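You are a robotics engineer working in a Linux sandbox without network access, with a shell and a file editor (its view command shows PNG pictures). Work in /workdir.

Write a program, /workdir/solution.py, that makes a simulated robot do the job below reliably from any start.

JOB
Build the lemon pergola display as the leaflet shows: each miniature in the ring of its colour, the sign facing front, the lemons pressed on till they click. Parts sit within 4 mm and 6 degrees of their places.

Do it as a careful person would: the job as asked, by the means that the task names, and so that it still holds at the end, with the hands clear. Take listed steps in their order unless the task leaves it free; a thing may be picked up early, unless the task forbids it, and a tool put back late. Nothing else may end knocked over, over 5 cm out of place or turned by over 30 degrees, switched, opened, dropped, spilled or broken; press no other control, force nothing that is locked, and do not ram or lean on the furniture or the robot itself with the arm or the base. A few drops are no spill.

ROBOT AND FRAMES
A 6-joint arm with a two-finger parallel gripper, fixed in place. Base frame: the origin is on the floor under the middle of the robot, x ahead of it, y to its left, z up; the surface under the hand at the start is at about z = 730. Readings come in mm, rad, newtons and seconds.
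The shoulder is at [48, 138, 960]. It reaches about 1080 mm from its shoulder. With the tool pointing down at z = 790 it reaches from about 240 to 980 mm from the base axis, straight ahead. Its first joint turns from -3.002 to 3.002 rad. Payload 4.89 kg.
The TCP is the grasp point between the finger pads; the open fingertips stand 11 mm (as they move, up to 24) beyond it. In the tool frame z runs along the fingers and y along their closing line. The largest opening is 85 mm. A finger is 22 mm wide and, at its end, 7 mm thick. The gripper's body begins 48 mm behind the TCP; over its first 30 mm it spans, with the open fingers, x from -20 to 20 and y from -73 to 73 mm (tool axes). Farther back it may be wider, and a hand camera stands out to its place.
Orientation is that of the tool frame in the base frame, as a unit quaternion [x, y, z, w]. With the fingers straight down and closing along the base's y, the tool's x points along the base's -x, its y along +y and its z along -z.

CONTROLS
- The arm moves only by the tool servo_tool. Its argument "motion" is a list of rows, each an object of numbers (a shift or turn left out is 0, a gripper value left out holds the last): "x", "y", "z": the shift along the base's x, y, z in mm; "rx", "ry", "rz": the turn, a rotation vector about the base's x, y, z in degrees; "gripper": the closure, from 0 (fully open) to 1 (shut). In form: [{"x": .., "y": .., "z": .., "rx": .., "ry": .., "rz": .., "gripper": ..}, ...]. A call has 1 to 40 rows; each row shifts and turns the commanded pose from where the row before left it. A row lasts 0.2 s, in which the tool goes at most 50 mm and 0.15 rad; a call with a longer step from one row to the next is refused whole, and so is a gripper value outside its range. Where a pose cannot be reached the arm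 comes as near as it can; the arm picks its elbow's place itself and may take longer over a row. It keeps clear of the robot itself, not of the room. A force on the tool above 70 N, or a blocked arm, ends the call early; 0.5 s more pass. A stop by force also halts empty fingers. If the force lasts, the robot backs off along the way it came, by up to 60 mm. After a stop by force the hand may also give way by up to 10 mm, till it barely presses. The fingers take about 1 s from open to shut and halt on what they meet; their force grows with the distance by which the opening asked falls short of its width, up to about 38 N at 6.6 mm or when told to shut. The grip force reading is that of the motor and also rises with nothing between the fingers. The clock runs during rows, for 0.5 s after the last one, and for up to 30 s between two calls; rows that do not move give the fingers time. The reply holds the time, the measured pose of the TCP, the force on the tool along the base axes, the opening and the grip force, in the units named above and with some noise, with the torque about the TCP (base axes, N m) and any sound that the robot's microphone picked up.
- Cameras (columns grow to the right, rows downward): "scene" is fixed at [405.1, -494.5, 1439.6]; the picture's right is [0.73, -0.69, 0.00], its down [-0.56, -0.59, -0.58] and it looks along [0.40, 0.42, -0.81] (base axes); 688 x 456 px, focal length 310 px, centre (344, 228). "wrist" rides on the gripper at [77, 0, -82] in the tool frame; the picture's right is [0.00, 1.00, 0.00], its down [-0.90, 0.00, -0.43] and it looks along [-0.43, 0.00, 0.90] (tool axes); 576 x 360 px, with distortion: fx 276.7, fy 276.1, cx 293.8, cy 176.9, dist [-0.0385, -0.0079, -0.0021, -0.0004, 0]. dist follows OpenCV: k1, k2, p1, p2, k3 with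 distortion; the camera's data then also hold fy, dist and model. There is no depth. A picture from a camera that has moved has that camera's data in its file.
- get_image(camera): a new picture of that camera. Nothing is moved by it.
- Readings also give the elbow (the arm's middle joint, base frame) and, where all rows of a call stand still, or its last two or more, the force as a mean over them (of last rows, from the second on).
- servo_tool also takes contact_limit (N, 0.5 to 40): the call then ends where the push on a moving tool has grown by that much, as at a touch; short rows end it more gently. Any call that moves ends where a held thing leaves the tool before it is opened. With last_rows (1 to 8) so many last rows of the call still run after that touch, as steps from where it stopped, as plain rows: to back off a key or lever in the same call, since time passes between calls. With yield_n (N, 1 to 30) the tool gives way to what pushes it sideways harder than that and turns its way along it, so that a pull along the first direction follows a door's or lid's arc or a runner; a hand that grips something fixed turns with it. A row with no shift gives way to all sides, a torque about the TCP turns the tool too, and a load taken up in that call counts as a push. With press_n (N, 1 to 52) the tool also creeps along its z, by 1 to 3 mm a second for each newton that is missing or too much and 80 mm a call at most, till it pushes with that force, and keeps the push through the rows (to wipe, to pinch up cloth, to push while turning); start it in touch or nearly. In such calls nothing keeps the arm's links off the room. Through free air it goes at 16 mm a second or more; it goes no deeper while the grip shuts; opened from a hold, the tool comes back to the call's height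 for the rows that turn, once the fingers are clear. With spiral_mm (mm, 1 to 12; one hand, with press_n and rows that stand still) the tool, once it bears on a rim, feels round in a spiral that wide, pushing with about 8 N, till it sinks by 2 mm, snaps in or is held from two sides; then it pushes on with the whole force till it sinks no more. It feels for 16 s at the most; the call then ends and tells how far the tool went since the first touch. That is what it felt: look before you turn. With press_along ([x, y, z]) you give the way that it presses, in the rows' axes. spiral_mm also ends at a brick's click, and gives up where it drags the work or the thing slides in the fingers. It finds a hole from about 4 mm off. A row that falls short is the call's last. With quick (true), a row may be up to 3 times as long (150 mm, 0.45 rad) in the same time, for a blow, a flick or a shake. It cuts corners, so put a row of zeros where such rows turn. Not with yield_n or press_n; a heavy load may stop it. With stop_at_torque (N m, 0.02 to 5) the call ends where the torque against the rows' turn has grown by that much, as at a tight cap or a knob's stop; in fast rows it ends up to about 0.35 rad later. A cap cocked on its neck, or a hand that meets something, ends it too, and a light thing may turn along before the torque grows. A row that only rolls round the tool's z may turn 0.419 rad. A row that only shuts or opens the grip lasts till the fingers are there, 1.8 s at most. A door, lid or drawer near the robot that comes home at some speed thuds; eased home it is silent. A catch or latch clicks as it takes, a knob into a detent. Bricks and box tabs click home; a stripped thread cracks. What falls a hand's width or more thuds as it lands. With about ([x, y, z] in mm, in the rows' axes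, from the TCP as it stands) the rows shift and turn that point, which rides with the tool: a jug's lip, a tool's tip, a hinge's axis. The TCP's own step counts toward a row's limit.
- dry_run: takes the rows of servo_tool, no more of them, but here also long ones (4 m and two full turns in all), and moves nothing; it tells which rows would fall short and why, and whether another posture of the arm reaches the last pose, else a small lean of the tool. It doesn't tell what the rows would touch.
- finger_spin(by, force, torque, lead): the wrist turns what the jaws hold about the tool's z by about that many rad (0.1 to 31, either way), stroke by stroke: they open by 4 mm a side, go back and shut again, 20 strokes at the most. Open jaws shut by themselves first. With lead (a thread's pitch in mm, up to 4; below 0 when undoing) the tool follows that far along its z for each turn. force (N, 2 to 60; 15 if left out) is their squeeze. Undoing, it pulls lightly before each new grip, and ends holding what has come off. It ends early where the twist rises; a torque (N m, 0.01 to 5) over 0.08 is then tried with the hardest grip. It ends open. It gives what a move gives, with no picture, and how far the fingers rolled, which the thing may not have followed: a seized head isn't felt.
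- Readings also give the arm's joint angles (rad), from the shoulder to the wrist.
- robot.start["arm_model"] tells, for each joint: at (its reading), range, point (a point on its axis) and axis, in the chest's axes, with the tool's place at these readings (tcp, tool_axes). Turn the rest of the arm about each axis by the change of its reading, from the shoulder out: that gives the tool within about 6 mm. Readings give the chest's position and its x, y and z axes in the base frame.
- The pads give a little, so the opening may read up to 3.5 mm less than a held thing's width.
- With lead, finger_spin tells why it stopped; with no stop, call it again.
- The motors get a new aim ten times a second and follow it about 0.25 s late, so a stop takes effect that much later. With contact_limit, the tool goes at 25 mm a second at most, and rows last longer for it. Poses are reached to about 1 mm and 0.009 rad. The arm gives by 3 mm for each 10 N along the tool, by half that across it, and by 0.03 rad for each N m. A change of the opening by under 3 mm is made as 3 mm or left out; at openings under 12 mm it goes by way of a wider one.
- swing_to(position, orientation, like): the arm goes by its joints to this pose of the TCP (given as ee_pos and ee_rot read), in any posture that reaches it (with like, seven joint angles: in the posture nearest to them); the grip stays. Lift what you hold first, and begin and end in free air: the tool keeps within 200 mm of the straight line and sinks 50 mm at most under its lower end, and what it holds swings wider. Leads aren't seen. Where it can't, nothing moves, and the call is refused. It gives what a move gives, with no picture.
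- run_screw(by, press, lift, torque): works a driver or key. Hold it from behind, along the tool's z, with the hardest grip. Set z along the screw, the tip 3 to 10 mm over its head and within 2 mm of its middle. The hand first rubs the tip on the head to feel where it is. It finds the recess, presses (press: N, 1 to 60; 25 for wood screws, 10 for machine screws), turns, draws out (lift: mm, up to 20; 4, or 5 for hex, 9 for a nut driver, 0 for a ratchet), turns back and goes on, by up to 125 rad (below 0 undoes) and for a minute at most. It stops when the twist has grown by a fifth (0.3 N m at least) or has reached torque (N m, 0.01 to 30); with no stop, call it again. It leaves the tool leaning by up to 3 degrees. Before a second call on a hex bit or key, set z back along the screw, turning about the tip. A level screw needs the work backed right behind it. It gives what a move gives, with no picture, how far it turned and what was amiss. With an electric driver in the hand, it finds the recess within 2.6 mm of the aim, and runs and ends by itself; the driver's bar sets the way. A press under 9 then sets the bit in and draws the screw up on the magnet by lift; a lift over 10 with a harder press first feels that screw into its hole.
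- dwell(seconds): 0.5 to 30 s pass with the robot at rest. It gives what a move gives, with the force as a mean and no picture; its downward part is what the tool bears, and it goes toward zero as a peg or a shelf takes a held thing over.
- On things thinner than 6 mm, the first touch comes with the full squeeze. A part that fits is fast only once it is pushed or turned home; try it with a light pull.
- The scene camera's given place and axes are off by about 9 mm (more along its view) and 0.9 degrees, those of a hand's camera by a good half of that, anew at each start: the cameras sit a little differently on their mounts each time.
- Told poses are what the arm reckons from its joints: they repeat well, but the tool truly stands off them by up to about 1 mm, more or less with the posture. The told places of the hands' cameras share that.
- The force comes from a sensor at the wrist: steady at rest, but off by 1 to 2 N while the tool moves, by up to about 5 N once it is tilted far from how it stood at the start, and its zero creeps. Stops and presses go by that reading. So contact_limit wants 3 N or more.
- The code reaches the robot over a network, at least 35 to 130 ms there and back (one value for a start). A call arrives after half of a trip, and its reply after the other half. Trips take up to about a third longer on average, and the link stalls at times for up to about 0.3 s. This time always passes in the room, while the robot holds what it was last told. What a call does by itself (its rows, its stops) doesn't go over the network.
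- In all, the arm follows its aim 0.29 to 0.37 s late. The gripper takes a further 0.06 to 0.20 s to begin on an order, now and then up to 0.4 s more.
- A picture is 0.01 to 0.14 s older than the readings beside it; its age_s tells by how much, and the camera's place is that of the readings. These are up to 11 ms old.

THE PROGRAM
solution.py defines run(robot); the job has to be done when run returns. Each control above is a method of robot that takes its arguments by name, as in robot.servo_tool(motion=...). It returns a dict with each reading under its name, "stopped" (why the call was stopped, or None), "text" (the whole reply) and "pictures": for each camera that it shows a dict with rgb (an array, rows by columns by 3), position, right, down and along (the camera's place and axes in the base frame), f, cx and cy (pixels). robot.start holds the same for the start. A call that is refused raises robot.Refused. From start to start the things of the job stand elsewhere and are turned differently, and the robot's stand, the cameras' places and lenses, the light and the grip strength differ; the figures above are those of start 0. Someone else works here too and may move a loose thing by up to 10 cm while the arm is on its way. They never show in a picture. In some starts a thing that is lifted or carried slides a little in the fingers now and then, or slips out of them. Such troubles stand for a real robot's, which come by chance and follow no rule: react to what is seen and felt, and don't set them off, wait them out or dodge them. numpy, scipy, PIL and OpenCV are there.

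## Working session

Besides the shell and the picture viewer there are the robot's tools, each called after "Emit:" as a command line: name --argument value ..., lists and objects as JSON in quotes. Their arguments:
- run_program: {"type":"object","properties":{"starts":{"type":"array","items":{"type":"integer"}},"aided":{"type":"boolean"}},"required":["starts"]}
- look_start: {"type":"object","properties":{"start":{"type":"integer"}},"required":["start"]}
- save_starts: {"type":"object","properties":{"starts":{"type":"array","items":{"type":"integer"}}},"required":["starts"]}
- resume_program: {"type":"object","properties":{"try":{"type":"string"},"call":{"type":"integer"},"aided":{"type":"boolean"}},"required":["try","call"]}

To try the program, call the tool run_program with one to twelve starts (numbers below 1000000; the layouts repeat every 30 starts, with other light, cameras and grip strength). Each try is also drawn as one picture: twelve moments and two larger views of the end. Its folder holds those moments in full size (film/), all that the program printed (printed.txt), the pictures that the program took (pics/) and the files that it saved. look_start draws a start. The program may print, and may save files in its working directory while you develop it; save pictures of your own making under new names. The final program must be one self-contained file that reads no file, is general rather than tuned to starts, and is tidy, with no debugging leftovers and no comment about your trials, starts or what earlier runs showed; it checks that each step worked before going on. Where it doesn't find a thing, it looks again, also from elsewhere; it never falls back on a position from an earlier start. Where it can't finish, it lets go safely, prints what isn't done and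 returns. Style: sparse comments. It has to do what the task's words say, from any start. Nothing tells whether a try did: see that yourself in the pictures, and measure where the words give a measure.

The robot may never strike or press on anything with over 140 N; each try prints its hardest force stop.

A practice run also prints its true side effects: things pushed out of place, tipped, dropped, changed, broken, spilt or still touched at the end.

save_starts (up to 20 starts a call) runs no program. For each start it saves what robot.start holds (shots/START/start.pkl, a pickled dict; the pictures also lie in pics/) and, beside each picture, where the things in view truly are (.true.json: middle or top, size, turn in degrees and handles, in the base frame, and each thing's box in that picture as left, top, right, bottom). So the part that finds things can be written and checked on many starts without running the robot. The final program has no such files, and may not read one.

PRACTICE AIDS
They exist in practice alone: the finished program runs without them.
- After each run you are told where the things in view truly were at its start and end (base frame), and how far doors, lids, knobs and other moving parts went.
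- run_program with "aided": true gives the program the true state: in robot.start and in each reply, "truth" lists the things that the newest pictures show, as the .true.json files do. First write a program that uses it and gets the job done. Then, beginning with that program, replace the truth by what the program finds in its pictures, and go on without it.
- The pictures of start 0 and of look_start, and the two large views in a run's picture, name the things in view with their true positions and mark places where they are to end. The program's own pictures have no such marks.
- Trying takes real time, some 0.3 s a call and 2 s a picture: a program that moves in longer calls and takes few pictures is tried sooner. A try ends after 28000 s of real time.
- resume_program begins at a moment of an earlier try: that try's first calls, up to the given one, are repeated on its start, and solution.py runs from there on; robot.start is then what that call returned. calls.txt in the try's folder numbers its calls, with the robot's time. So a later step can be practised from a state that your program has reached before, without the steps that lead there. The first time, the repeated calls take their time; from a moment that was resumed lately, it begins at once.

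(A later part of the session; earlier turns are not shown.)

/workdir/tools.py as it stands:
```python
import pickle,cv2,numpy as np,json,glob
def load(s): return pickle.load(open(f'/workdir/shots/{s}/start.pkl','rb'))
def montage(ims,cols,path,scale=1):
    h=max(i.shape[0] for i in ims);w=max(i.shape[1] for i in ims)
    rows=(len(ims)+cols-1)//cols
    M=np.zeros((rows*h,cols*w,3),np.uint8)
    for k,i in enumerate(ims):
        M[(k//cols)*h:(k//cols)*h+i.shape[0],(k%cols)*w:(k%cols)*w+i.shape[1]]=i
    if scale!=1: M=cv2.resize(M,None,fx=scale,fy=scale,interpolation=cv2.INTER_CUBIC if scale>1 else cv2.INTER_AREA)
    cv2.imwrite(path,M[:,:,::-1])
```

```bash
cd /workdir && cat src/e_arm.py src/f_plan.py src/g_bench.py
```

```text
# ---------------------------------------------------------------- the arm

GIVE = 0.35  # mm for each newton


class Kinematics:
    """The six joints of the arm, in the posture that it starts in: elbow up, wrist not flipped."""

    def __init__(self, start):
        model = start["arm_model"]
        real = [0, 1, 3, 4, 5, 6]
        points = np.array(model["point"])[real] + start["chest position"]
        axes = np.array(model["axis"])[real]
        self.limits = np.array(model["range"])[real]
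        self.base = points[0]
        self.upper, self.fore = (norm(np.cross(points[k + 1] - points[k], axes[1])) for k in (1, 2))
        self.aside = (points[4] - points[0]) @ axes[1]
        self.wrist = (points[4] - points[5]) @ axes[4]
        self.hand = (np.array(model["tcp"]) + start["chest position"] - points[4]) @ axes[5]

    def solve(self, T):
        """The joint angles for a tool pose, or None."""
        x, z = T[:3, 0], T[:3, 2]
        centre = T[:3, 3] - self.hand * z - self.base
        if norm(centre[:2]) < self.aside + 60:
            return None
        pan = np.arctan2(centre[1], centre[0]) - np.arcsin(self.aside / norm(centre[:2]))
        out, left = np.array([np.cos(pan), np.sin(pan), 0]), np.array([-np.sin(pan), np.cos(pan), 0])
        back = unit(np.cross(left, z))
        joint = centre + self.wrist * back
        r, h = joint @ out, joint[2]
        cosine = (r * r + h * h - self.upper ** 2 - self.fore ** 2) / (2 * self.upper * self.fore)
        if abs(cosine) > 1:
            return None
        elbow = np.arccos(cosine)
        lift = np.arctan2(r, h) - np.arctan2(self.fore * np.sin(elbow), self.upper + self.fore * cosine)
        nod = lift + elbow + np.pi / 2 - (np.arctan2(-back @ out, -back[2]) + np.pi / 2) % (2 * np.pi) + np.pi / 2
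        q = np.array([pan, lift, elbow, nod, np.arccos(np.clip(left @ z, -1, 1)),
                      np.arctan2(np.cross(back, x) @ z, back @ x)])
        spare = np.minimum(q - self.limits[:, 0], self.limits[:, 1] - q)
        return q if (spare > [0.1, 0.1, 0.2, 0.1, 0.05, 0.06]).all() and q[4] > 0.22 else None

    def chain(self, q):
        """The elbow, the three joints of the wrist and the tool's pose."""
        out, left = np.array([np.cos(q[0]), np.sin(q[0]), 0]), np.array([-np.sin(q[0]), np.cos(q[0]), 0])

        def along(a):
            return np.sin(a) * out + np.cos(a) * Z

        elbow = self.base + self.upper * along(q[1])
        first = elbow + self.fore * along(q[1] + q[2])
        back = -along(q[1] + q[2] - q[3] + np.pi / 2)
        second = first + self.aside * left
        third = second - self.wrist * back
        z = np.cos(q[4]) * left + np.sin(q[4]) * np.cross(back, left)
        x = np.cos(q[5]) * back + np.sin(q[5]) * np.cross(z, back)
        T = shift(*third + self.hand * z)
        T[:3, :3] = np.c_[x, np.cross(z, x), z]
        return elbow, first, second, third, T

    def spheres(self, q):
        """Centres and radii of spheres that cover the forearm and the wrist."""
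        elbow, first, second, third, T = self.chain(q)
        z = T[:3, 2]
        links = [(elbow, first, 50, 9), (first - 0.16 * (second - first), second, 52, 5),
                 (second - 0.2 * (third - second), third, 48, 4), (third - 25 * z, third + 80 * z, 45, 4)]
        return (np.vstack([np.linspace(a, b, n) for a, b, _, n in links]),
                np.concatenate([np.full(n, r) for _, _, r, n in links]))


class Arm:
    """Moves the tool and keeps the last readings and the commanded pose."""

    def __init__(self, robot):
        self.robot = robot
        self.kin = Kinematics(robot.start)
        self.mount, self.white = np.eye(4), 220.0
        self.clicks = 0
        self.note(robot.start)
        self.aim = self.pose.copy()

    def note(self, reply):
        self.reply = reply
        self.pose = placed(twist(np.r_[0, 0, 0, Rotation.from_quat(reply["ee_rot"]).as_rotvec()]), reply["ee_pos"])
        self.opening = reply["gripper_width"]
        heard = " ".join(row for row in reply["text"].splitlines() if row.startswith("heard"))
        self.clicks += "snap" in heard or "click" in heard

    def path(self, start, goal, step=45.0):
        """Poses along the straight line to the goal, turning the way that the joints allow."""
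        a, b = self.kin.solve(start), self.kin.solve(goal)
        way = goal[:3, 3] - start[:3, 3]
        spin = rotvec(goal @ inv(start))
        by_joints = a is not None and b is not None and (norm(spin) > 0.6 or abs(b[5] - a[5]) > 2)
        n = int(norm(way) / step + 0.999) or 1
        while True:
            poses = []
            for t in np.arange(1, n) / n:
                R = self.kin.chain(a + t * (b - a))[4] if by_joints else twist(np.r_[0, 0, 0, t * spin]) @ start
                poses.append(placed(R, start[:3, 3] + t * way))
            poses.append(goal)
            widest = max(norm(rotvec(q @ inv(p))) for p, q in zip([start] + poses, poses))
            if widest < 0.145 or n > 150:
                return poses
            n = max(n + 1, int(n * widest / 0.145))

    def send(self, poses, opening=None, **options):
        """Runs through the poses; tells whether the tool got to the last one unstopped."""
        for k in range(0, len(poses), 40):
            rows, last = [], self.aim
            for T in poses[k:k + 40]:
                step = np.r_[T[:3, 3] - last[:3, 3], np.degrees(rotvec(T @ inv(last)))]
                rows.append(dict(zip(("x", "y", "z", "rx", "ry", "rz"), step.tolist())))
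                last = T
            if opening is not None:
                rows[0]["gripper"] = float(np.clip(1 - opening / 85, 0, 1))
            try:
                self.note(self.robot.servo_tool(motion=rows, **options))
            except self.robot.Refused as refusal:
                raise Trouble(f"a move was refused ({refusal})") from refusal
            if self.reply["stopped"] or norm(self.pose[:3, 3] - last[:3, 3]) > 12:
                way = [self.aim] + poses[k:k + 40]
                way = [placed(b, p) for a, b in zip(way, way[1:]) for p in np.linspace(a[:3, 3], b[:3, 3], 30)]
                on_line = min(way, key=lambda T: norm((T - self.pose)[:3, 3]))
                self.aim = on_line if "row's line" in self.reply["text"] else self.pose.copy()
                if 'as much as was asked' not in str(self.reply['stopped']): note('STOP', self.reply["stopped"], self.reply["force"], (self.pose - last)[:3, 3], [l for l in self.reply['text'].split('\n')[9:] if not l.startswith(('chest', 'joints allow', 'elbow'))])  # DEV
                return False
            self.aim = last
        return True

    def go(self, goal, step=45.0, opening=None, **options):
        return self.send(self.path(self.aim, goal, step), opening, **options)

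    def resync(self):
        """Counts further moves from where the tool really is."""
        self.aim = self.pose.copy()

    def creep(self, goal, point, tolerance=0.35):
        """Shifts the tool until a point that rides with it stands where it would at the goal."""
        for _ in range(4):
            miss = apply(goal, point) - apply(self.pose, point)
            note('   creep', miss, 1000 * rotvec(self.pose @ inv(goal)))  # DEV
            if norm(miss[:2]) < tolerance and abs(miss[2]) < 1.2:
                return
            self.go(shift(*miss * (0.8 if norm(miss) < 2 else 1)) @ self.aim, 2.0, contact_limit=5)

    def push(self, force, depth):
        """Goes down until the push has grown by so much."""
        return self.go(shift(z=-depth) @ self.aim, 1.5 if force < 10 else 2.5, contact_limit=force)

    def ease(self):
        """Takes a lasting downward push off the tool."""
        if self.reply["force"][2] > 7:
            self.go(shift(z=(self.reply["force"][2] - 2) * GIVE) @ self.aim, 3)

    def grip(self, opening):
        self.note(self.robot.servo_tool(motion=[{"gripper": float(np.clip(1 - opening / 85, 0, 1))}]))

    def look(self):
        picture = self.robot.get_image(camera="wrist")["pictures"]["wrist"]
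        return View(picture, self.pose, self.opening, self.mount, self.white)


def camera_pose(target, distance, yaw, lean):
    """The tool pose whose camera looks at the target from that far, leaning from the vertical towards yaw."""
    R = downward(yaw, lean - 25.5)
    sight = apply(turn(Z, yaw) @ turn(Y, -lean), -Z)
    return placed(R, np.asarray(target) - distance * sight - apply(R, CAMERA_AT))


# ---------------------------------------------------------------- holds and places

class Hold:
    """A way to hold a part: the fingertips reach depth past the point, the pads are width apart."""

    def __init__(self, cost, point, R, depth, width, spare):
        self.cost, self.width, self.opening = cost, width, round(width + spare)
        self.tool = placed(R, np.add(point, (depth - fingertip(width)) * R[:3, 2]))


@lru_cache(maxsize=None)
def holds_for(shape, quarter=0):
    """The holds for a part, best first; a bar may lie some quarter turns from upright."""
    holds = []
    for (spare, extra), pitch in product(((14, 0), (7, 3)), range(-90, 91, 15)):
        cost, R, slant = extra + abs(pitch) / 15, downward(0, pitch), np.radians(abs(pitch))
        if shape is BOTTLE:
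            if abs(pitch) <= 60:
                holds.append(Hold(cost, (0, 0, 95), R, 14 - abs(pitch) / 8, 17.7, spare))
            if abs(pitch) >= 30:
                holds.append(Hold(cost - 0.5, (0, 0, 48), R, 7, 30, spare))
        elif shape is POST:
            if abs(pitch) <= 60:
                holds.append(Hold(cost, (0, 0, 138), R, 17, 13.5, spare))
            if abs(pitch) >= 30:
                holds.append(Hold(cost, (0, 0, 100), R, (4.8 - 11 * np.cos(slant)) / np.sin(slant), 13.5, spare))
        elif shape is LEMON:
            holds.append(Hold(extra + abs(pitch) / 60 + 0.7 * (pitch < 0), (0, 0, 20), R, 7, 29.8, spare))
        elif abs(pitch) <= 45:
            lying = shift(*shape.middle) @ turn(X, -90 * quarter)
            width, height = shape.size[1:][::(-1) ** quarter]
            ends = [x for x in (70, -70, 110, -110) if abs(x) < shape.size[0] / 2 - 12]
            for x, side, shallow in product([0, 12, -12, 25, -25, 45, -45] + ends, (0, 180), (0, 3.5)):
                low = max(2.2 - height / 2, height / 2 - 13.4) + shallow
                point = (x * np.cos(np.radians(side)), 0, low + 11 * np.sin(slant))
                best = -12 if shape is RAFTER else 0
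                if low < height / 2 - 3:
                    holds.append(Hold(cost + abs(x - best) / 20 + shallow / 2, apply(lying, point),
                                      lying @ turn(Z, side) @ R, 0, width, spare))
    return sorted(holds, key=lambda hold: hold.cost)


def quarter_of(thing):
    """How many quarter turns about its length a flat-faced part lies from upright."""
    if isinstance(thing.shape, Turned):
        return 0
    return round(heading(thing.pose[2, 2:0:-1]) / 90) % 4


def rolled(shape, T, degrees):
    return T @ shift(*shape.middle) @ turn(X, degrees) @ shift(*-shape.middle)


def settled(thing):
    """The thing once it has tipped onto its nearest face."""
    shape, T = thing.shape, thing.pose
    if isinstance(shape, Block):
        flat = rolled(shape, T, 90 * quarter_of(thing) - heading(T[2, 2:0:-1]))
        T = shift(z=apply(T, shape.skin)[:, 2].min() - apply(flat, shape.skin)[:, 2].min()) @ flat
    return Thing(shape, T, thing.colour)


def variants(shape, T):
    """The poses in which a part looks the same as at T."""
    if isinstance(shape, Turned):
        level = heading(T[2, :2]) if abs(T[2, 2]) < 0.9 else 0
        return [T @ turn(Z, level + a) for a in range(0, 360, 15)]
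    return [T] if shape is SIGN else [T, T @ turn(Z, 180)]


def nearest_variant(shape, T, like):
    if isinstance(shape, Turned):
        return placed(swing(like[:3, 2], T[:3, 2]) @ like, T[:3, 3])
    return min(variants(shape, T), key=lambda V: norm(rotvec(V @ inv(like))))


def spanning(a, b, drop):
    """The level pose midway between two points, its x running from one to the other."""
    return shift(*(a + b) / 2 - drop * Z) @ turn(Z, heading(b - a))


class Site:
    """A place in the display: its part, its pose on the plinth, how far the part sinks in, and what it rests on."""

    def __init__(self, shape, x, y, z, sink, colour=None, on=(), yaw=0):
        self.shape, self.colour, self.sink, self.on = shape, colour, sink, on
        self.plan, self.part = shift(x, y, z) @ turn(Z, yaw), None
        self.clicked = self.doubtful = False

    def pose(self, plinth):
        """Where the part belongs, given how the parts under it really stand."""
        T = plinth @ self.plan
        points = []
        for site in self.on:
            nominal, actual = plinth @ site.plan, site.part.pose
            if site.shape is POST:
                points.append(apply(actual, (0, 0, 180)))
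            else:
                points.append(apply(nearest_variant(BEAM, actual, nominal), (self.plan[0, 3], 0, 0)))
        if not points:
            return T
        if len(points) == 2:
            T = spanning(*points, 0)
        return placed(T, np.r_[np.mean(points, 0)[:2], (plinth @ self.plan)[2, 3]])

    def __str__(self):
        x, y = self.plan[:2, 3]
        return f"{Thing(self.shape, self.plan, self.colour)} at ({x:.0f}, {y:.0f}) on the plinth"


POST_SINK, SIGN_SINK, LEMON_SINK = 22.0, 10.0, 12.7


def sites_in_order(colours):
    """The places of all parts, in the order of the leaflet."""
    shoulder = 157.2 - POST_SINK
    bottles = [Site(BOTTLE, x, y, -8, 8, colour) for (x, y), colour in zip(RINGS, colours)]
    posts = [Site(POST, x, y, -POST_SINK, POST_SINK) for x, y in HOLES]
    beams = [Site(BEAM, 0, HOLES[k][1], shoulder + 7.8, 30, on=posts[k:k + 2]) for k in (0, 2)]
    rafters = [Site(RAFTER, x, 0, shoulder + 11.9, 12, on=beams, yaw=90) for x in NOTCHES]
    lemons = [Site(LEMON, *post.plan[:2, 3], 186 - POST_SINK - LEMON_SINK, LEMON_SINK, on=[post]) for post in posts]
    return bottles + [Site(SIGN, 0, SLOT_Y, -SIGN_SINK, SIGN_SINK)] + posts + beams + rafters + lemons


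# ---------------------------------------------------------------- moving and looking

# Spots to look at from high above, counted from the plinth, and how far to lean.
SWEEP = [(-40, -200, 12), (-40, -370, 12), (150, -380, 28), (150, -200, 28), (170, 30, 32), (140, 230, 28),
         (140, 420, 28), (-60, 420, 12), (-60, 230, 12)]


class Bench:
    """What is known of the bench, and the ways to move and look about on it."""

    def __init__(self, robot):
        self.arm = Arm(robot)
        self.fixtures, self.loose, self.sites, self.misses = (), [], [], []
        self.plinth = self.held = self.hold = self.origin = self.view = None
        self.sweeps = 0

    def built(self):
        return [self.plinth] + [site.part for site in self.sites if site.part]

    def standing(self, *without):
        """The boxes of all things on the table."""
        return boxes_of(t for t in [*self.fixtures[1:], *self.built(), *self.loose] if t not in without)

    def obstacles(self, *without):
        table, leaflet = self.fixtures[:2]
        return self.standing(*without) + table.boxes + moved(table.pose, ROOM) + [(B, h + 8) for B, h in leaflet.boxes]

    def clearance(self, T, opening, boxes, load=None):
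        """The room around the arm, the hand and its load at a pose; below zero where it can't be taken."""
        q = self.arm.kin.solve(T)
        if q is None:
            return -99.0
        centres, radii = self.arm.kin.spheres(q)
        body = apply(T, hand_skin(85)[2][0][::7])
        room = min((distances(boxes, centres) - radii).min() - 10,
                   (norm(body[:, None] - centres[:9], axis=2) - radii[:9]).min() + 10)
        for points, margin in hand_skin(round(opening)) + ([] if load is None else [(load, 0)]):
            if room > 0:
                room = min(room, gap(boxes, apply(T, points)) - margin)
        return room

    def load(self):
        return self.held and apply(self.held.pose, self.held.shape.skin[::3])

    def raised(self, T, z):
        """The pose lifted to z, and drawn in towards the shoulder as far as the reach needs."""
        T = placed(T, np.r_[T[:2, 3], max(z, T[2, 3])])
        inward = unit((self.arm.kin.base - T[:3, 3]) * [1, 1, 0])
        poses = (shift(*inward * d) @ T for d in range(0, 330, 15))
        return next((P for P in poses if self.arm.kin.solve(shift(*-8 * inward) @ P) is not None), T)

    def routes(self, start, goal):
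        """Ways to try, as lists of stops: straight, over the top, and with a swing aside at either end."""
        top, base = max(start[2, 3], goal[2, 3]), self.arm.kin.base
        if norm((goal - start)[:2, 3]) > 200:
            tallest = max([apply(t.pose, t.shape.skin)[:, 2].max() for t in self.loose], default=0)
            hang = 25 if self.held is None else start[2, 3] - apply(start, self.load())[:, 2].min()
            top = max(top, tallest + hang + 20)
        if top < min(start[2, 3], goal[2, 3]) + 60 or norm((goal - start)[:2, 3]) <= 200:
            yield [goal]
        for pans in ((0, 0), (0, 12), (12, 0), (12, 12), (-12, 0), (0, -12)):
            out, back = (shift(*base) @ turn(Z, pan) @ shift(*-base) @ T for pan, T in zip(pans, (start, goal)))
            for z in top + np.array([0, 40, 90, 150, 220]):
                a, b = self.raised(out, z), self.raised(back, z)
                yield [out, a, b, back, goal]
                inner = self.raised(placed(downward(), self.plinth.pose[:3, 3] * [0.6, 1, 1]), z)
                yield [out, a, inner, b, back, goal]

    def travel(self, goal, opening=None):
        """Takes the hand to a pose by a way that is clear of everything known."""
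        start, boxes, load = self.arm.aim, self.obstacles(), self.load()
        width = max(self.arm.opening, opening or 0)
        ends = [(T, self.clearance(T, width, boxes, load)) for T in (start, goal)]
        legs = {}

        def clear(poses):
            joints = [self.arm.kin.solve(T) for T in poses]
            if any(q is None for q in joints[1:]):
                return False
            if np.abs(np.diff([q for q in joints if q is not None], axis=0)).max(initial=0) > 0.7:
                return False
            for T in poses[1:]:
                need = min([22] + [min(room - 2, 5) + 0.12 * (norm((T - E)[:2, 3]) + 80 * norm(rotvec(T @ inv(E))))
                                   for E, room in ends])
                if self.clearance(T, width, boxes, load) < need:
                    return False
            return True

        def leg(a, b):
            key = a.tobytes() + b.tobytes()
            if key not in legs:
                poses = self.arm.path(a, b, 30 if self.held else 40)
                legs[key] = poses + [b] * 2 if clear([a] + poses) else None
            return legs[key]

        for stops in self.routes(start, goal):
            pairs = [(a, b) for a, b in zip([start] + stops, stops) if not np.allclose(a, b, atol=1e-3)]
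            if all(leg(a, b) for a, b in pairs):
                if not self.arm.send([T for a, b in pairs for T in leg(a, b)][:-2], opening):
                    raise Trouble(f"the arm was stopped on its way ({self.arm.reply['stopped']})")
                return
        raise Trouble("there is no clear way for the arm")

    def look(self):
        self.view = self.arm.look()
        return self.view

    def look_at(self, thing, earlier=(), distance=190):
        """Takes a near picture of a thing, from another side than the earlier views."""
        shape, target = thing.shape, thing.middle
        points = apply(thing.pose, shape.skin[::len(shape.skin) // 25 + 1])
        corners = apply(thing.pose, shape.middle + skin([(np.eye(4), shape.size / 2 + 6)], 999))
        now, boxes, blockers = self.arm.kin.solve(self.arm.aim), self.obstacles(), self.standing(thing)
        side = unit(np.cross(Z, thing.pose[:3, 0]))
        camera, options = inv(self.view.tool) @ self.view.pose, []
        for yaw, pitch, aside, far in product(range(0, 360, 30), (-15, 5, 25, 45), (0, -0.5, 0.5), (1, 1.3, 1.7)):
            R = downward(yaw, pitch)
            sight = (R @ camera)[:3, :3] @ unit(np.array([aside, -0.12, 1]))
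            T = placed(R, target - far * distance * sight - apply(R, camera[:3, 3]))
            q = self.arm.kin.solve(T)
            if q is not None:
                apart = min([angle(sight, target - view.eye) for view in earlier], default=90)
                edge_on = 6 * max(0, 0.5 - abs(sight @ side)) if isinstance(shape, Block) else 0
                options.append((0.25 * np.abs(q - now).max() if now is not None else 0, max(0, 45 - apart) / 12,
                                1.5 * far, abs(angle(sight, -Z) - 33) / 25, 0.3 * abs(aside), edge_on, T))
        best = (np.inf, None)
        for *costs, T in sorted(options, key=lambda o: sum(o[:-1])):
            if sum(costs) >= best[0]:
                break
            view = self.view.moved_to(T)
            cost = sum(costs) + 4 * (1 - view.sees(points, blockers).mean()) + 3 * (1 - view.sees(corners).mean())
            if cost < best[0] and self.clearance(T, 85, boxes) > 25:
                best = cost, T
        if best[1] is None:
            raise Trouble(f"the {thing} can't be looked at")
        self.travel(best[1], 85)
        return self.look()

    def aim_at(self, target, height, lean, yaw=0):
        """A pose that looks at the target from a height, leaning more where the reach is short."""
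        for more in range(0, 41, 4):
            way = yaw if more == 0 else heading(target - self.arm.kin.base) * min(1, more / 12)
            T = camera_pose(target, height / np.cos(np.radians(lean + more)), way, lean + more)
            if self.arm.kin.solve(shift(x=10) @ T) is not None:
                return T
        return None

    def fly(self, T):
        if self.fixtures:
            self.travel(T, 85)
        elif not self.arm.go(T, opening=85):
            raise Trouble("the arm was stopped on its way")

    def sweep(self, centre, offsets):
        """Pictures of the whole bench, from high above it."""
        views = []
        for dx, dy, lean in offsets:
            T = self.aim_at(centre + [dx, dy, 0], 335, lean)
            if T is not None and (not self.fixtures or self.clearance(T, 85, self.obstacles()) > 20):
                self.fly(T)
                views.append(self.look())
        return views

    def settle_in(self):
        """Finds the plinth, calibrates the camera on it, and looks over the bench."""
        ahead = np.array([690.0, -60.0, TABLE_Z])
        for dx, dy in ((0, 0), (-60, -150), (-60, 150), (100, 0)):
            self.fly(self.aim_at(ahead + [dx, dy, 0], 420, 20))
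            views = [self.look()]
            T, merit = find_plinth(views[0], TABLE_Z + PLINTH_HEIGHT)
            if merit > 0.55:
                break
        else:
            raise Trouble("the plinth is not to be seen")
        for distance, yaw, lean in ((230, 0, 8), (260, 0, 45), (220, -75, 20), (220, 75, 20)):
            P = camera_pose(T[:3, 3], distance, yaw, lean)
            if self.arm.kin.solve(P) is not None:
                self.fly(P)
                views.append(self.look())
        self.arm.mount, T = calibrate(views, T, self.arm.mount)
        self.arm.white = np.median([sample(v.rgb, v.project(apply(T, [line((-80, 50, 0), (80, 50, 0))[0]])))[0]
                                    for v in views[1:]], (0, 1))
        self.fly(placed(downward(), np.r_[T[:2, 3] - [80, 0], T[2, 3] + 240]))
        views += self.sweep(T[:3, 3] - PLINTH_HEIGHT * Z, SWEEP)
        shown = [v for v in views if support(PLINTH, T, [v])[1] > 100]
        self.arm.mount, T = calibrate(shown, T, self.arm.mount)
        for view in views:
            view.adjust(self.arm.mount, self.arm.white)
        self.plinth = Thing(PLINTH, T)
        self.sites = sites_in_order(ring_colours(views[1:5], T))
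        self.fixtures = find_fixtures(views, T[:3, 3], T[2, 3] - PLINTH_HEIGHT)
        self.loose = find_parts(self.wanted(), views, self.fixtures, self.built())
        note('settled', self.arm.mount[:3, 3], T[:3, 3], heading(T[:, 0]), len(self.loose), [s.colour for s in self.sites[:5]])  # DEV

    def wanted(self):
        return [(site.shape, site.colour) for site in self.sites if not site.part]

    def survey(self):
        """Looks over the whole bench again, since things are not where they were."""
        table, old = self.fixtures[0].pose, self.plinth.pose
        self.sweeps += 1
        jog = np.array([(0, 0, 0), (30, 45, 8), (-30, -25, -5)][self.sweeps % 3])
        views = self.sweep(apply(table, (190, 0, 0)), np.array([(0, 0, 8), (0, -90, 16)] + SWEEP + [(0, 90, 16)]) + jog)
        self.shift_display(find_plinth_again(views, old, moved(inv(old), boxes_of(self.built()[1:]))))
        with suppress(Trouble):
            self.fixtures = find_fixtures(views, self.plinth.pose[:3, 3], table[2, 3])
        self.loose = find_parts(self.wanted(), views, self.fixtures, self.built(), self.loose, self.misses)
        note('surveyed', len(self.loose), len(self.wanted()), (self.plinth.pose - old)[:3, 3], things=self.loose, views=views)  # DEV

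    def shift_display(self, plinth):
        change = plinth @ inv(self.plinth.pose)
        for thing in self.built():
            thing.pose = change @ thing.pose


def ring_colours(views, plinth):
    """The colour of each ring on the plinth."""
    misses = []
    for x, y in RINGS:
        points = apply(plinth, circle(x, y, 0, 19, 24)[0])
        pixels = np.vstack([sample(v.log, v.project(points)[None])[0][v.sees(points)] for v in views])
        hue = cv2.cvtColor(np.exp(np.median(pixels, 0))[None, None], cv2.COLOR_RGB2HSV)[0, 0, 0]
        misses.append([abs((hue - TINTS[colour][0] + 180) % 360 - 180) for colour in COLOURS])
    return [COLOURS[k] for k in linear_sum_assignment(np.square(misses))[1]]
```

```bash
cd /workdir && cat dev.py lg.sh; sed -n '/^ *50[0-9] /p;/^ *49[0-9] /p;/^ *48[0-9] /p;/^ *47[0-9] /p' runs/021_start5/log.txt | cut -c1-220
```

```text
import glob,pickle,json,time
from tools import montage,load
LIB=''.join(open(f).read() for f in sorted(glob.glob('/workdir/src/[a-y]_*.py')))
open('/workdir/lib.py','w').write(LIB)
from lib import *
np.set_printoptions(suppress=True,precision=2,linewidth=200)
def oldviews(run,mount):
    out=[]
    for s in pickle.load(open(f'/workdir/runs/{run}/shots.pkl','rb')):
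        if 'wrist' not in s['pictures']: continue
        r=s['state'];T=placed(twist(np.r_[0,0,0,Rotation.from_quat(r['ee_rot']).as_rotvec()]),r['ee_pos'])
        out.append(View(s['pictures']['wrist'],T,r['gripper_width'],mount,220.))
    return out
def draw(view,items=(),k=2,mask=False,blockers=(),gamma=1):
    im=cv2.resize((255*(view.rgb/255.)**gamma).astype(np.uint8),None,fx=k,fy=k,interpolation=cv2.INTER_CUBIC)
    if mask:
        m=cv2.resize(view.free,None,fx=k,fy=k)>.5
        im[m!=ndimage.binary_erosion(m,border_value=1)]=(255,0,255)
    cols=[(0,255,0),(255,0,255),(0,255,255),(255,0,0),(0,0,255),(255,255,0)]
    for i,(sh,T) in enumerate(items):
        P,_=outline_in(view,sh,T,blockers)
        for u in view.project(apply(T,P)): cv2.circle(im,tuple(int(round(c*16)) for c in (u+.5)*k-.5),12 if k<3 else 18,cols[i%6],-1,cv2.LINE_AA,4)
    return im
def crop(view,items,pt,size=100,k=4,**kw):
    im=draw(view,items,k,**kw);u=((view.project(np.array(pt,float))+.5)*k).astype(int);s=size*k//2
    im=np.pad(im,((s+400,s+400),(s+400,s+400),(0,0)));u=np.clip(u,-400,[576*k+400,360*k+400])+400
    return im[u[1]:u[1]+2*s,u[0]:u[0]+2*s]
def survey(s,run='006'):
    S=pickle.load(open(f'/workdir/runs/{run}_start{s}/shots.pkl','rb'))
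    M,P=pickle.load(open(f'/workdir/runs/{run}_start{s}/cal.pkl','rb'))
    vs=oldviews(f'{run}_start{s}',M)
    w=np.median(sample(vs[1].rgb,vs[1].project(apply(P,np.array([[[x,y,0] for x in range(-80,81,10) for y in (-35,45,60)]]))))[0],0)
    for v in vs: v.adjust(M,w)
    truth={}
    for x in S:
        for t in x.get('truth',[]): truth[(t['name'],tuple(t['centre']))]=t
    return vs,P,list(truth.values())
def rect(v,T,w,h,res,step=10,gamma=.8):
    x,y=np.meshgrid(np.arange(-w,w,res),np.arange(h,-h,-res))
    im=sample(v.rgb,v.project(apply(T,np.stack([x,y,0*x],-1))),cv2.INTER_CUBIC);im=(255*(im/255.)**gamma).astype(np.uint8);o=im.copy()
    for x in np.arange(-(w//step)*step,w,step): cv2.line(o,(int(round((x+w)/res)),0),(int(round((x+w)/res)),im.shape[0]),(255,0,255) if x%(5*step)==0 else (0,255,255),1)
    for y in np.arange(-(h//step)*step,h,step): cv2.line(o,(0,int(round((h-y)/res))),(im.shape[1],int(round((h-y)/res))),(255,0,255) if y%(5*step)==0 else (0,255,255),1)
    return cv2.addWeighted(im,.7,o,.3,0)
SH={s.name:s for s in (PLINTH,BEAM,RAFTER,SIGN,BOTTLE,POST,LEMON,TABLE,LEAFLET,RACK_TRAY,RAIL_TRAY,DISPLAY)}
def things(s): return [Thing(SH[n],T,c) for n,T,c in pickle.load(open(f'/workdir/tmp/F{s}.pkl','rb'))]
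import lib as _lib
def _note(*a,**k): pass
_lib.note=_note
class Run:
    def __init__(s,name):
        s.dir=(glob.glob(f'/workdir/runs/{name}*')or[name])[0];s.d=pickle.load(open(s.dir+'/dump.pkl','rb'));s.log=s.d['log'];s.cache={}
    def view(s,c):
        if c not in s.cache:
            p,T,w=s.d['shots'][c];f=sorted(glob.glob(f'{s.dir}/pics/*_wrist.png'),key=lambda f:int(f.split('/')[-1].split('_')[0]))
            ks=sorted(s.d['shots']);f=f[len(f)-len(ks)+ks.index(c)]
            s.cache[c]=View(dict(p,rgb=np.ascontiguousarray(cv2.imread(f)[...,::-1])),T,w,s.d['mount'],s.d['white']);s.cache[c].call=c
        return s.cache[c]
    def entries(s,key,name=None,lo=0,hi=1e9):
        for text,ths,calls in s.log:
            if key in text and lo<=int(text.split()[0])<=hi and (name is None or ths[0][0]==name): yield text,[Thing(SH[n],T,c) for n,T,c in ths],[s.view(c) for c in calls]
    def builder(s,call):
        c=s.d['ck'][call];b=Builder.__new__(Builder);b.arm=Arm.__new__(Arm);b.arm.kin=Kinematics.__new__(Kinematics);b.arm.kin.__dict__.update(c['model'])
        u=lambda t:t and Thing(SH[t[0]],t[1],t[2])
        b.fixtures=tuple(map(u,c['fixtures']));b.loose=list(map(u,c['loose']));b.plinth=u(c['plinth']);b.sites=sites_in_order(c['colours'])
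        for x,p in zip(b.sites,c['parts']): x.part=u(p)
        b.arm.aim=b.arm.pose=c['aim'];b.arm.opening=85;b.held=None;b.view=s.view(max(k for k in s.d['shots'] if k<=call+1));return b
#!/bin/bash
# lg.sh RUN [grep-pattern] 
cat /workdir/runs/$1*/log.txt | sed 's/stopped in row \([0-9]*\):.*got/row \1/; s/  */ /g' | grep -E "${2:-.}" | cut -c1-${3:-200}
 470  832.4 in hand firm [0.1 0.1 0.5] [-0.0 0.5 0.0] merit 0.30
 470  832.4 in hand slid [-0.2 0.2 1.0] [-0.0 1.0 0.0] merit 0.31
 470  832.4   track [0.3 -0.1 -0.0] -0.10 [0.76 16]
 472  833.5   track [0.5 -0.4 0.1] -0.11 [0.81 22]
 472  833.5    creep [0.0 -1.0 -9.5] [-7.6 6.4 0.0]
 473  835.3    creep [0.6 -0.4 0.4] [-7.6 6.4 0.0]
 474  836.2    creep [-0.5 0.1 -0.5] [-7.6 6.4 0.0]
 475  837.0    creep [0.4 -0.4 0.4] [-7.6 6.4 0.0]
 477  839.8 lowered high 12.69 [0.4 -0.4] [1.6 -0.1 1.2] [0.0 0.3 -0.0]
 482  843.8 in hand firm [-0.1 0.0 -0.0] [-0.0 0.1 -0.0] merit 0.31
 482  843.8 in hand slid [-0.6 0.1 0.8] [-0.0 0.7 -0.0] merit 0.33
 482  843.8   track [0.2 -0.2 -0.0] -0.09 [0.78 19]
 484  844.9   track [0.1 -0.2 -0.1] -0.12 [0.79 21]
 484  844.9    creep [-0.1 -1.6 -9.2] [-1.4 -0.5 -0.0]
 485  846.7    creep [-0.5 -0.0 0.5] [-1.4 -0.5 -0.0]
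 486  847.6    creep [1.2 0.2 0.4] [-1.3 2.1 0.0]
 487  848.5    creep [-0.3 -0.2 -0.5] [-1.3 2.1 0.0]
 489  851.1 lowered high 12.87 [0.4 -0.1] [1.4 -0.5 0.8] [0.1 0.2 0.0]
 494  855.1 in hand firm [-0.0 0.1 0.3] [0.0 0.1 -0.0] merit 0.32
 494  855.1 in hand slid [-0.3 0.2 0.7] [0.0 0.5 -0.0] merit 0.33
 494  855.1   track [0.0 -0.2 -0.1] -0.10 [0.75 17]
 496  856.2   track [0.1 -0.2 -0.0] -0.12 [0.80 22]
 496  856.2    creep [0.4 -2.3 -8.8] [-1.4 1.0 0.0]
 497  858.0    creep [-0.1 0.8 0.6] [-1.3 3.7 0.0]
 498  858.9    creep [-1.0 0.3 -0.3] [-1.3 3.7 0.0]
 499  859.8    creep [0.4 0.4 -0.3] [-1.3 3.7 0.0]
 501  862.4 lowered high 12.56 [-0.0 0.4] [1.6 -0.6 2.1] [0.1 0.4 0.0]
 502  879.6 spiral high 12.37 [2.0 -0.3] [1.5 -0.7 9.9] es: [0.143, 0.213, 0.0, 2.327, 3.327, 1.74, 0.161]
 507  883.6 in hand firm [-0.2 0.0 -0.3] [-0.0 -0.4 -0.0] merit 0.25
 507  883.6 in hand slid [-1.2 0.2 1.2] [0.0 0.2 -0.0] merit 0.28
 507  883.6   track [0.1 -0.1 -0.0] -0.14 [0.80 20]
 509  884.7   track [0.3 0.0 0.0] -0.22 [0.82 26]
 509  884.7    creep [0.0 0.0 -5.7] [-2.0 6.7 0.0]
```

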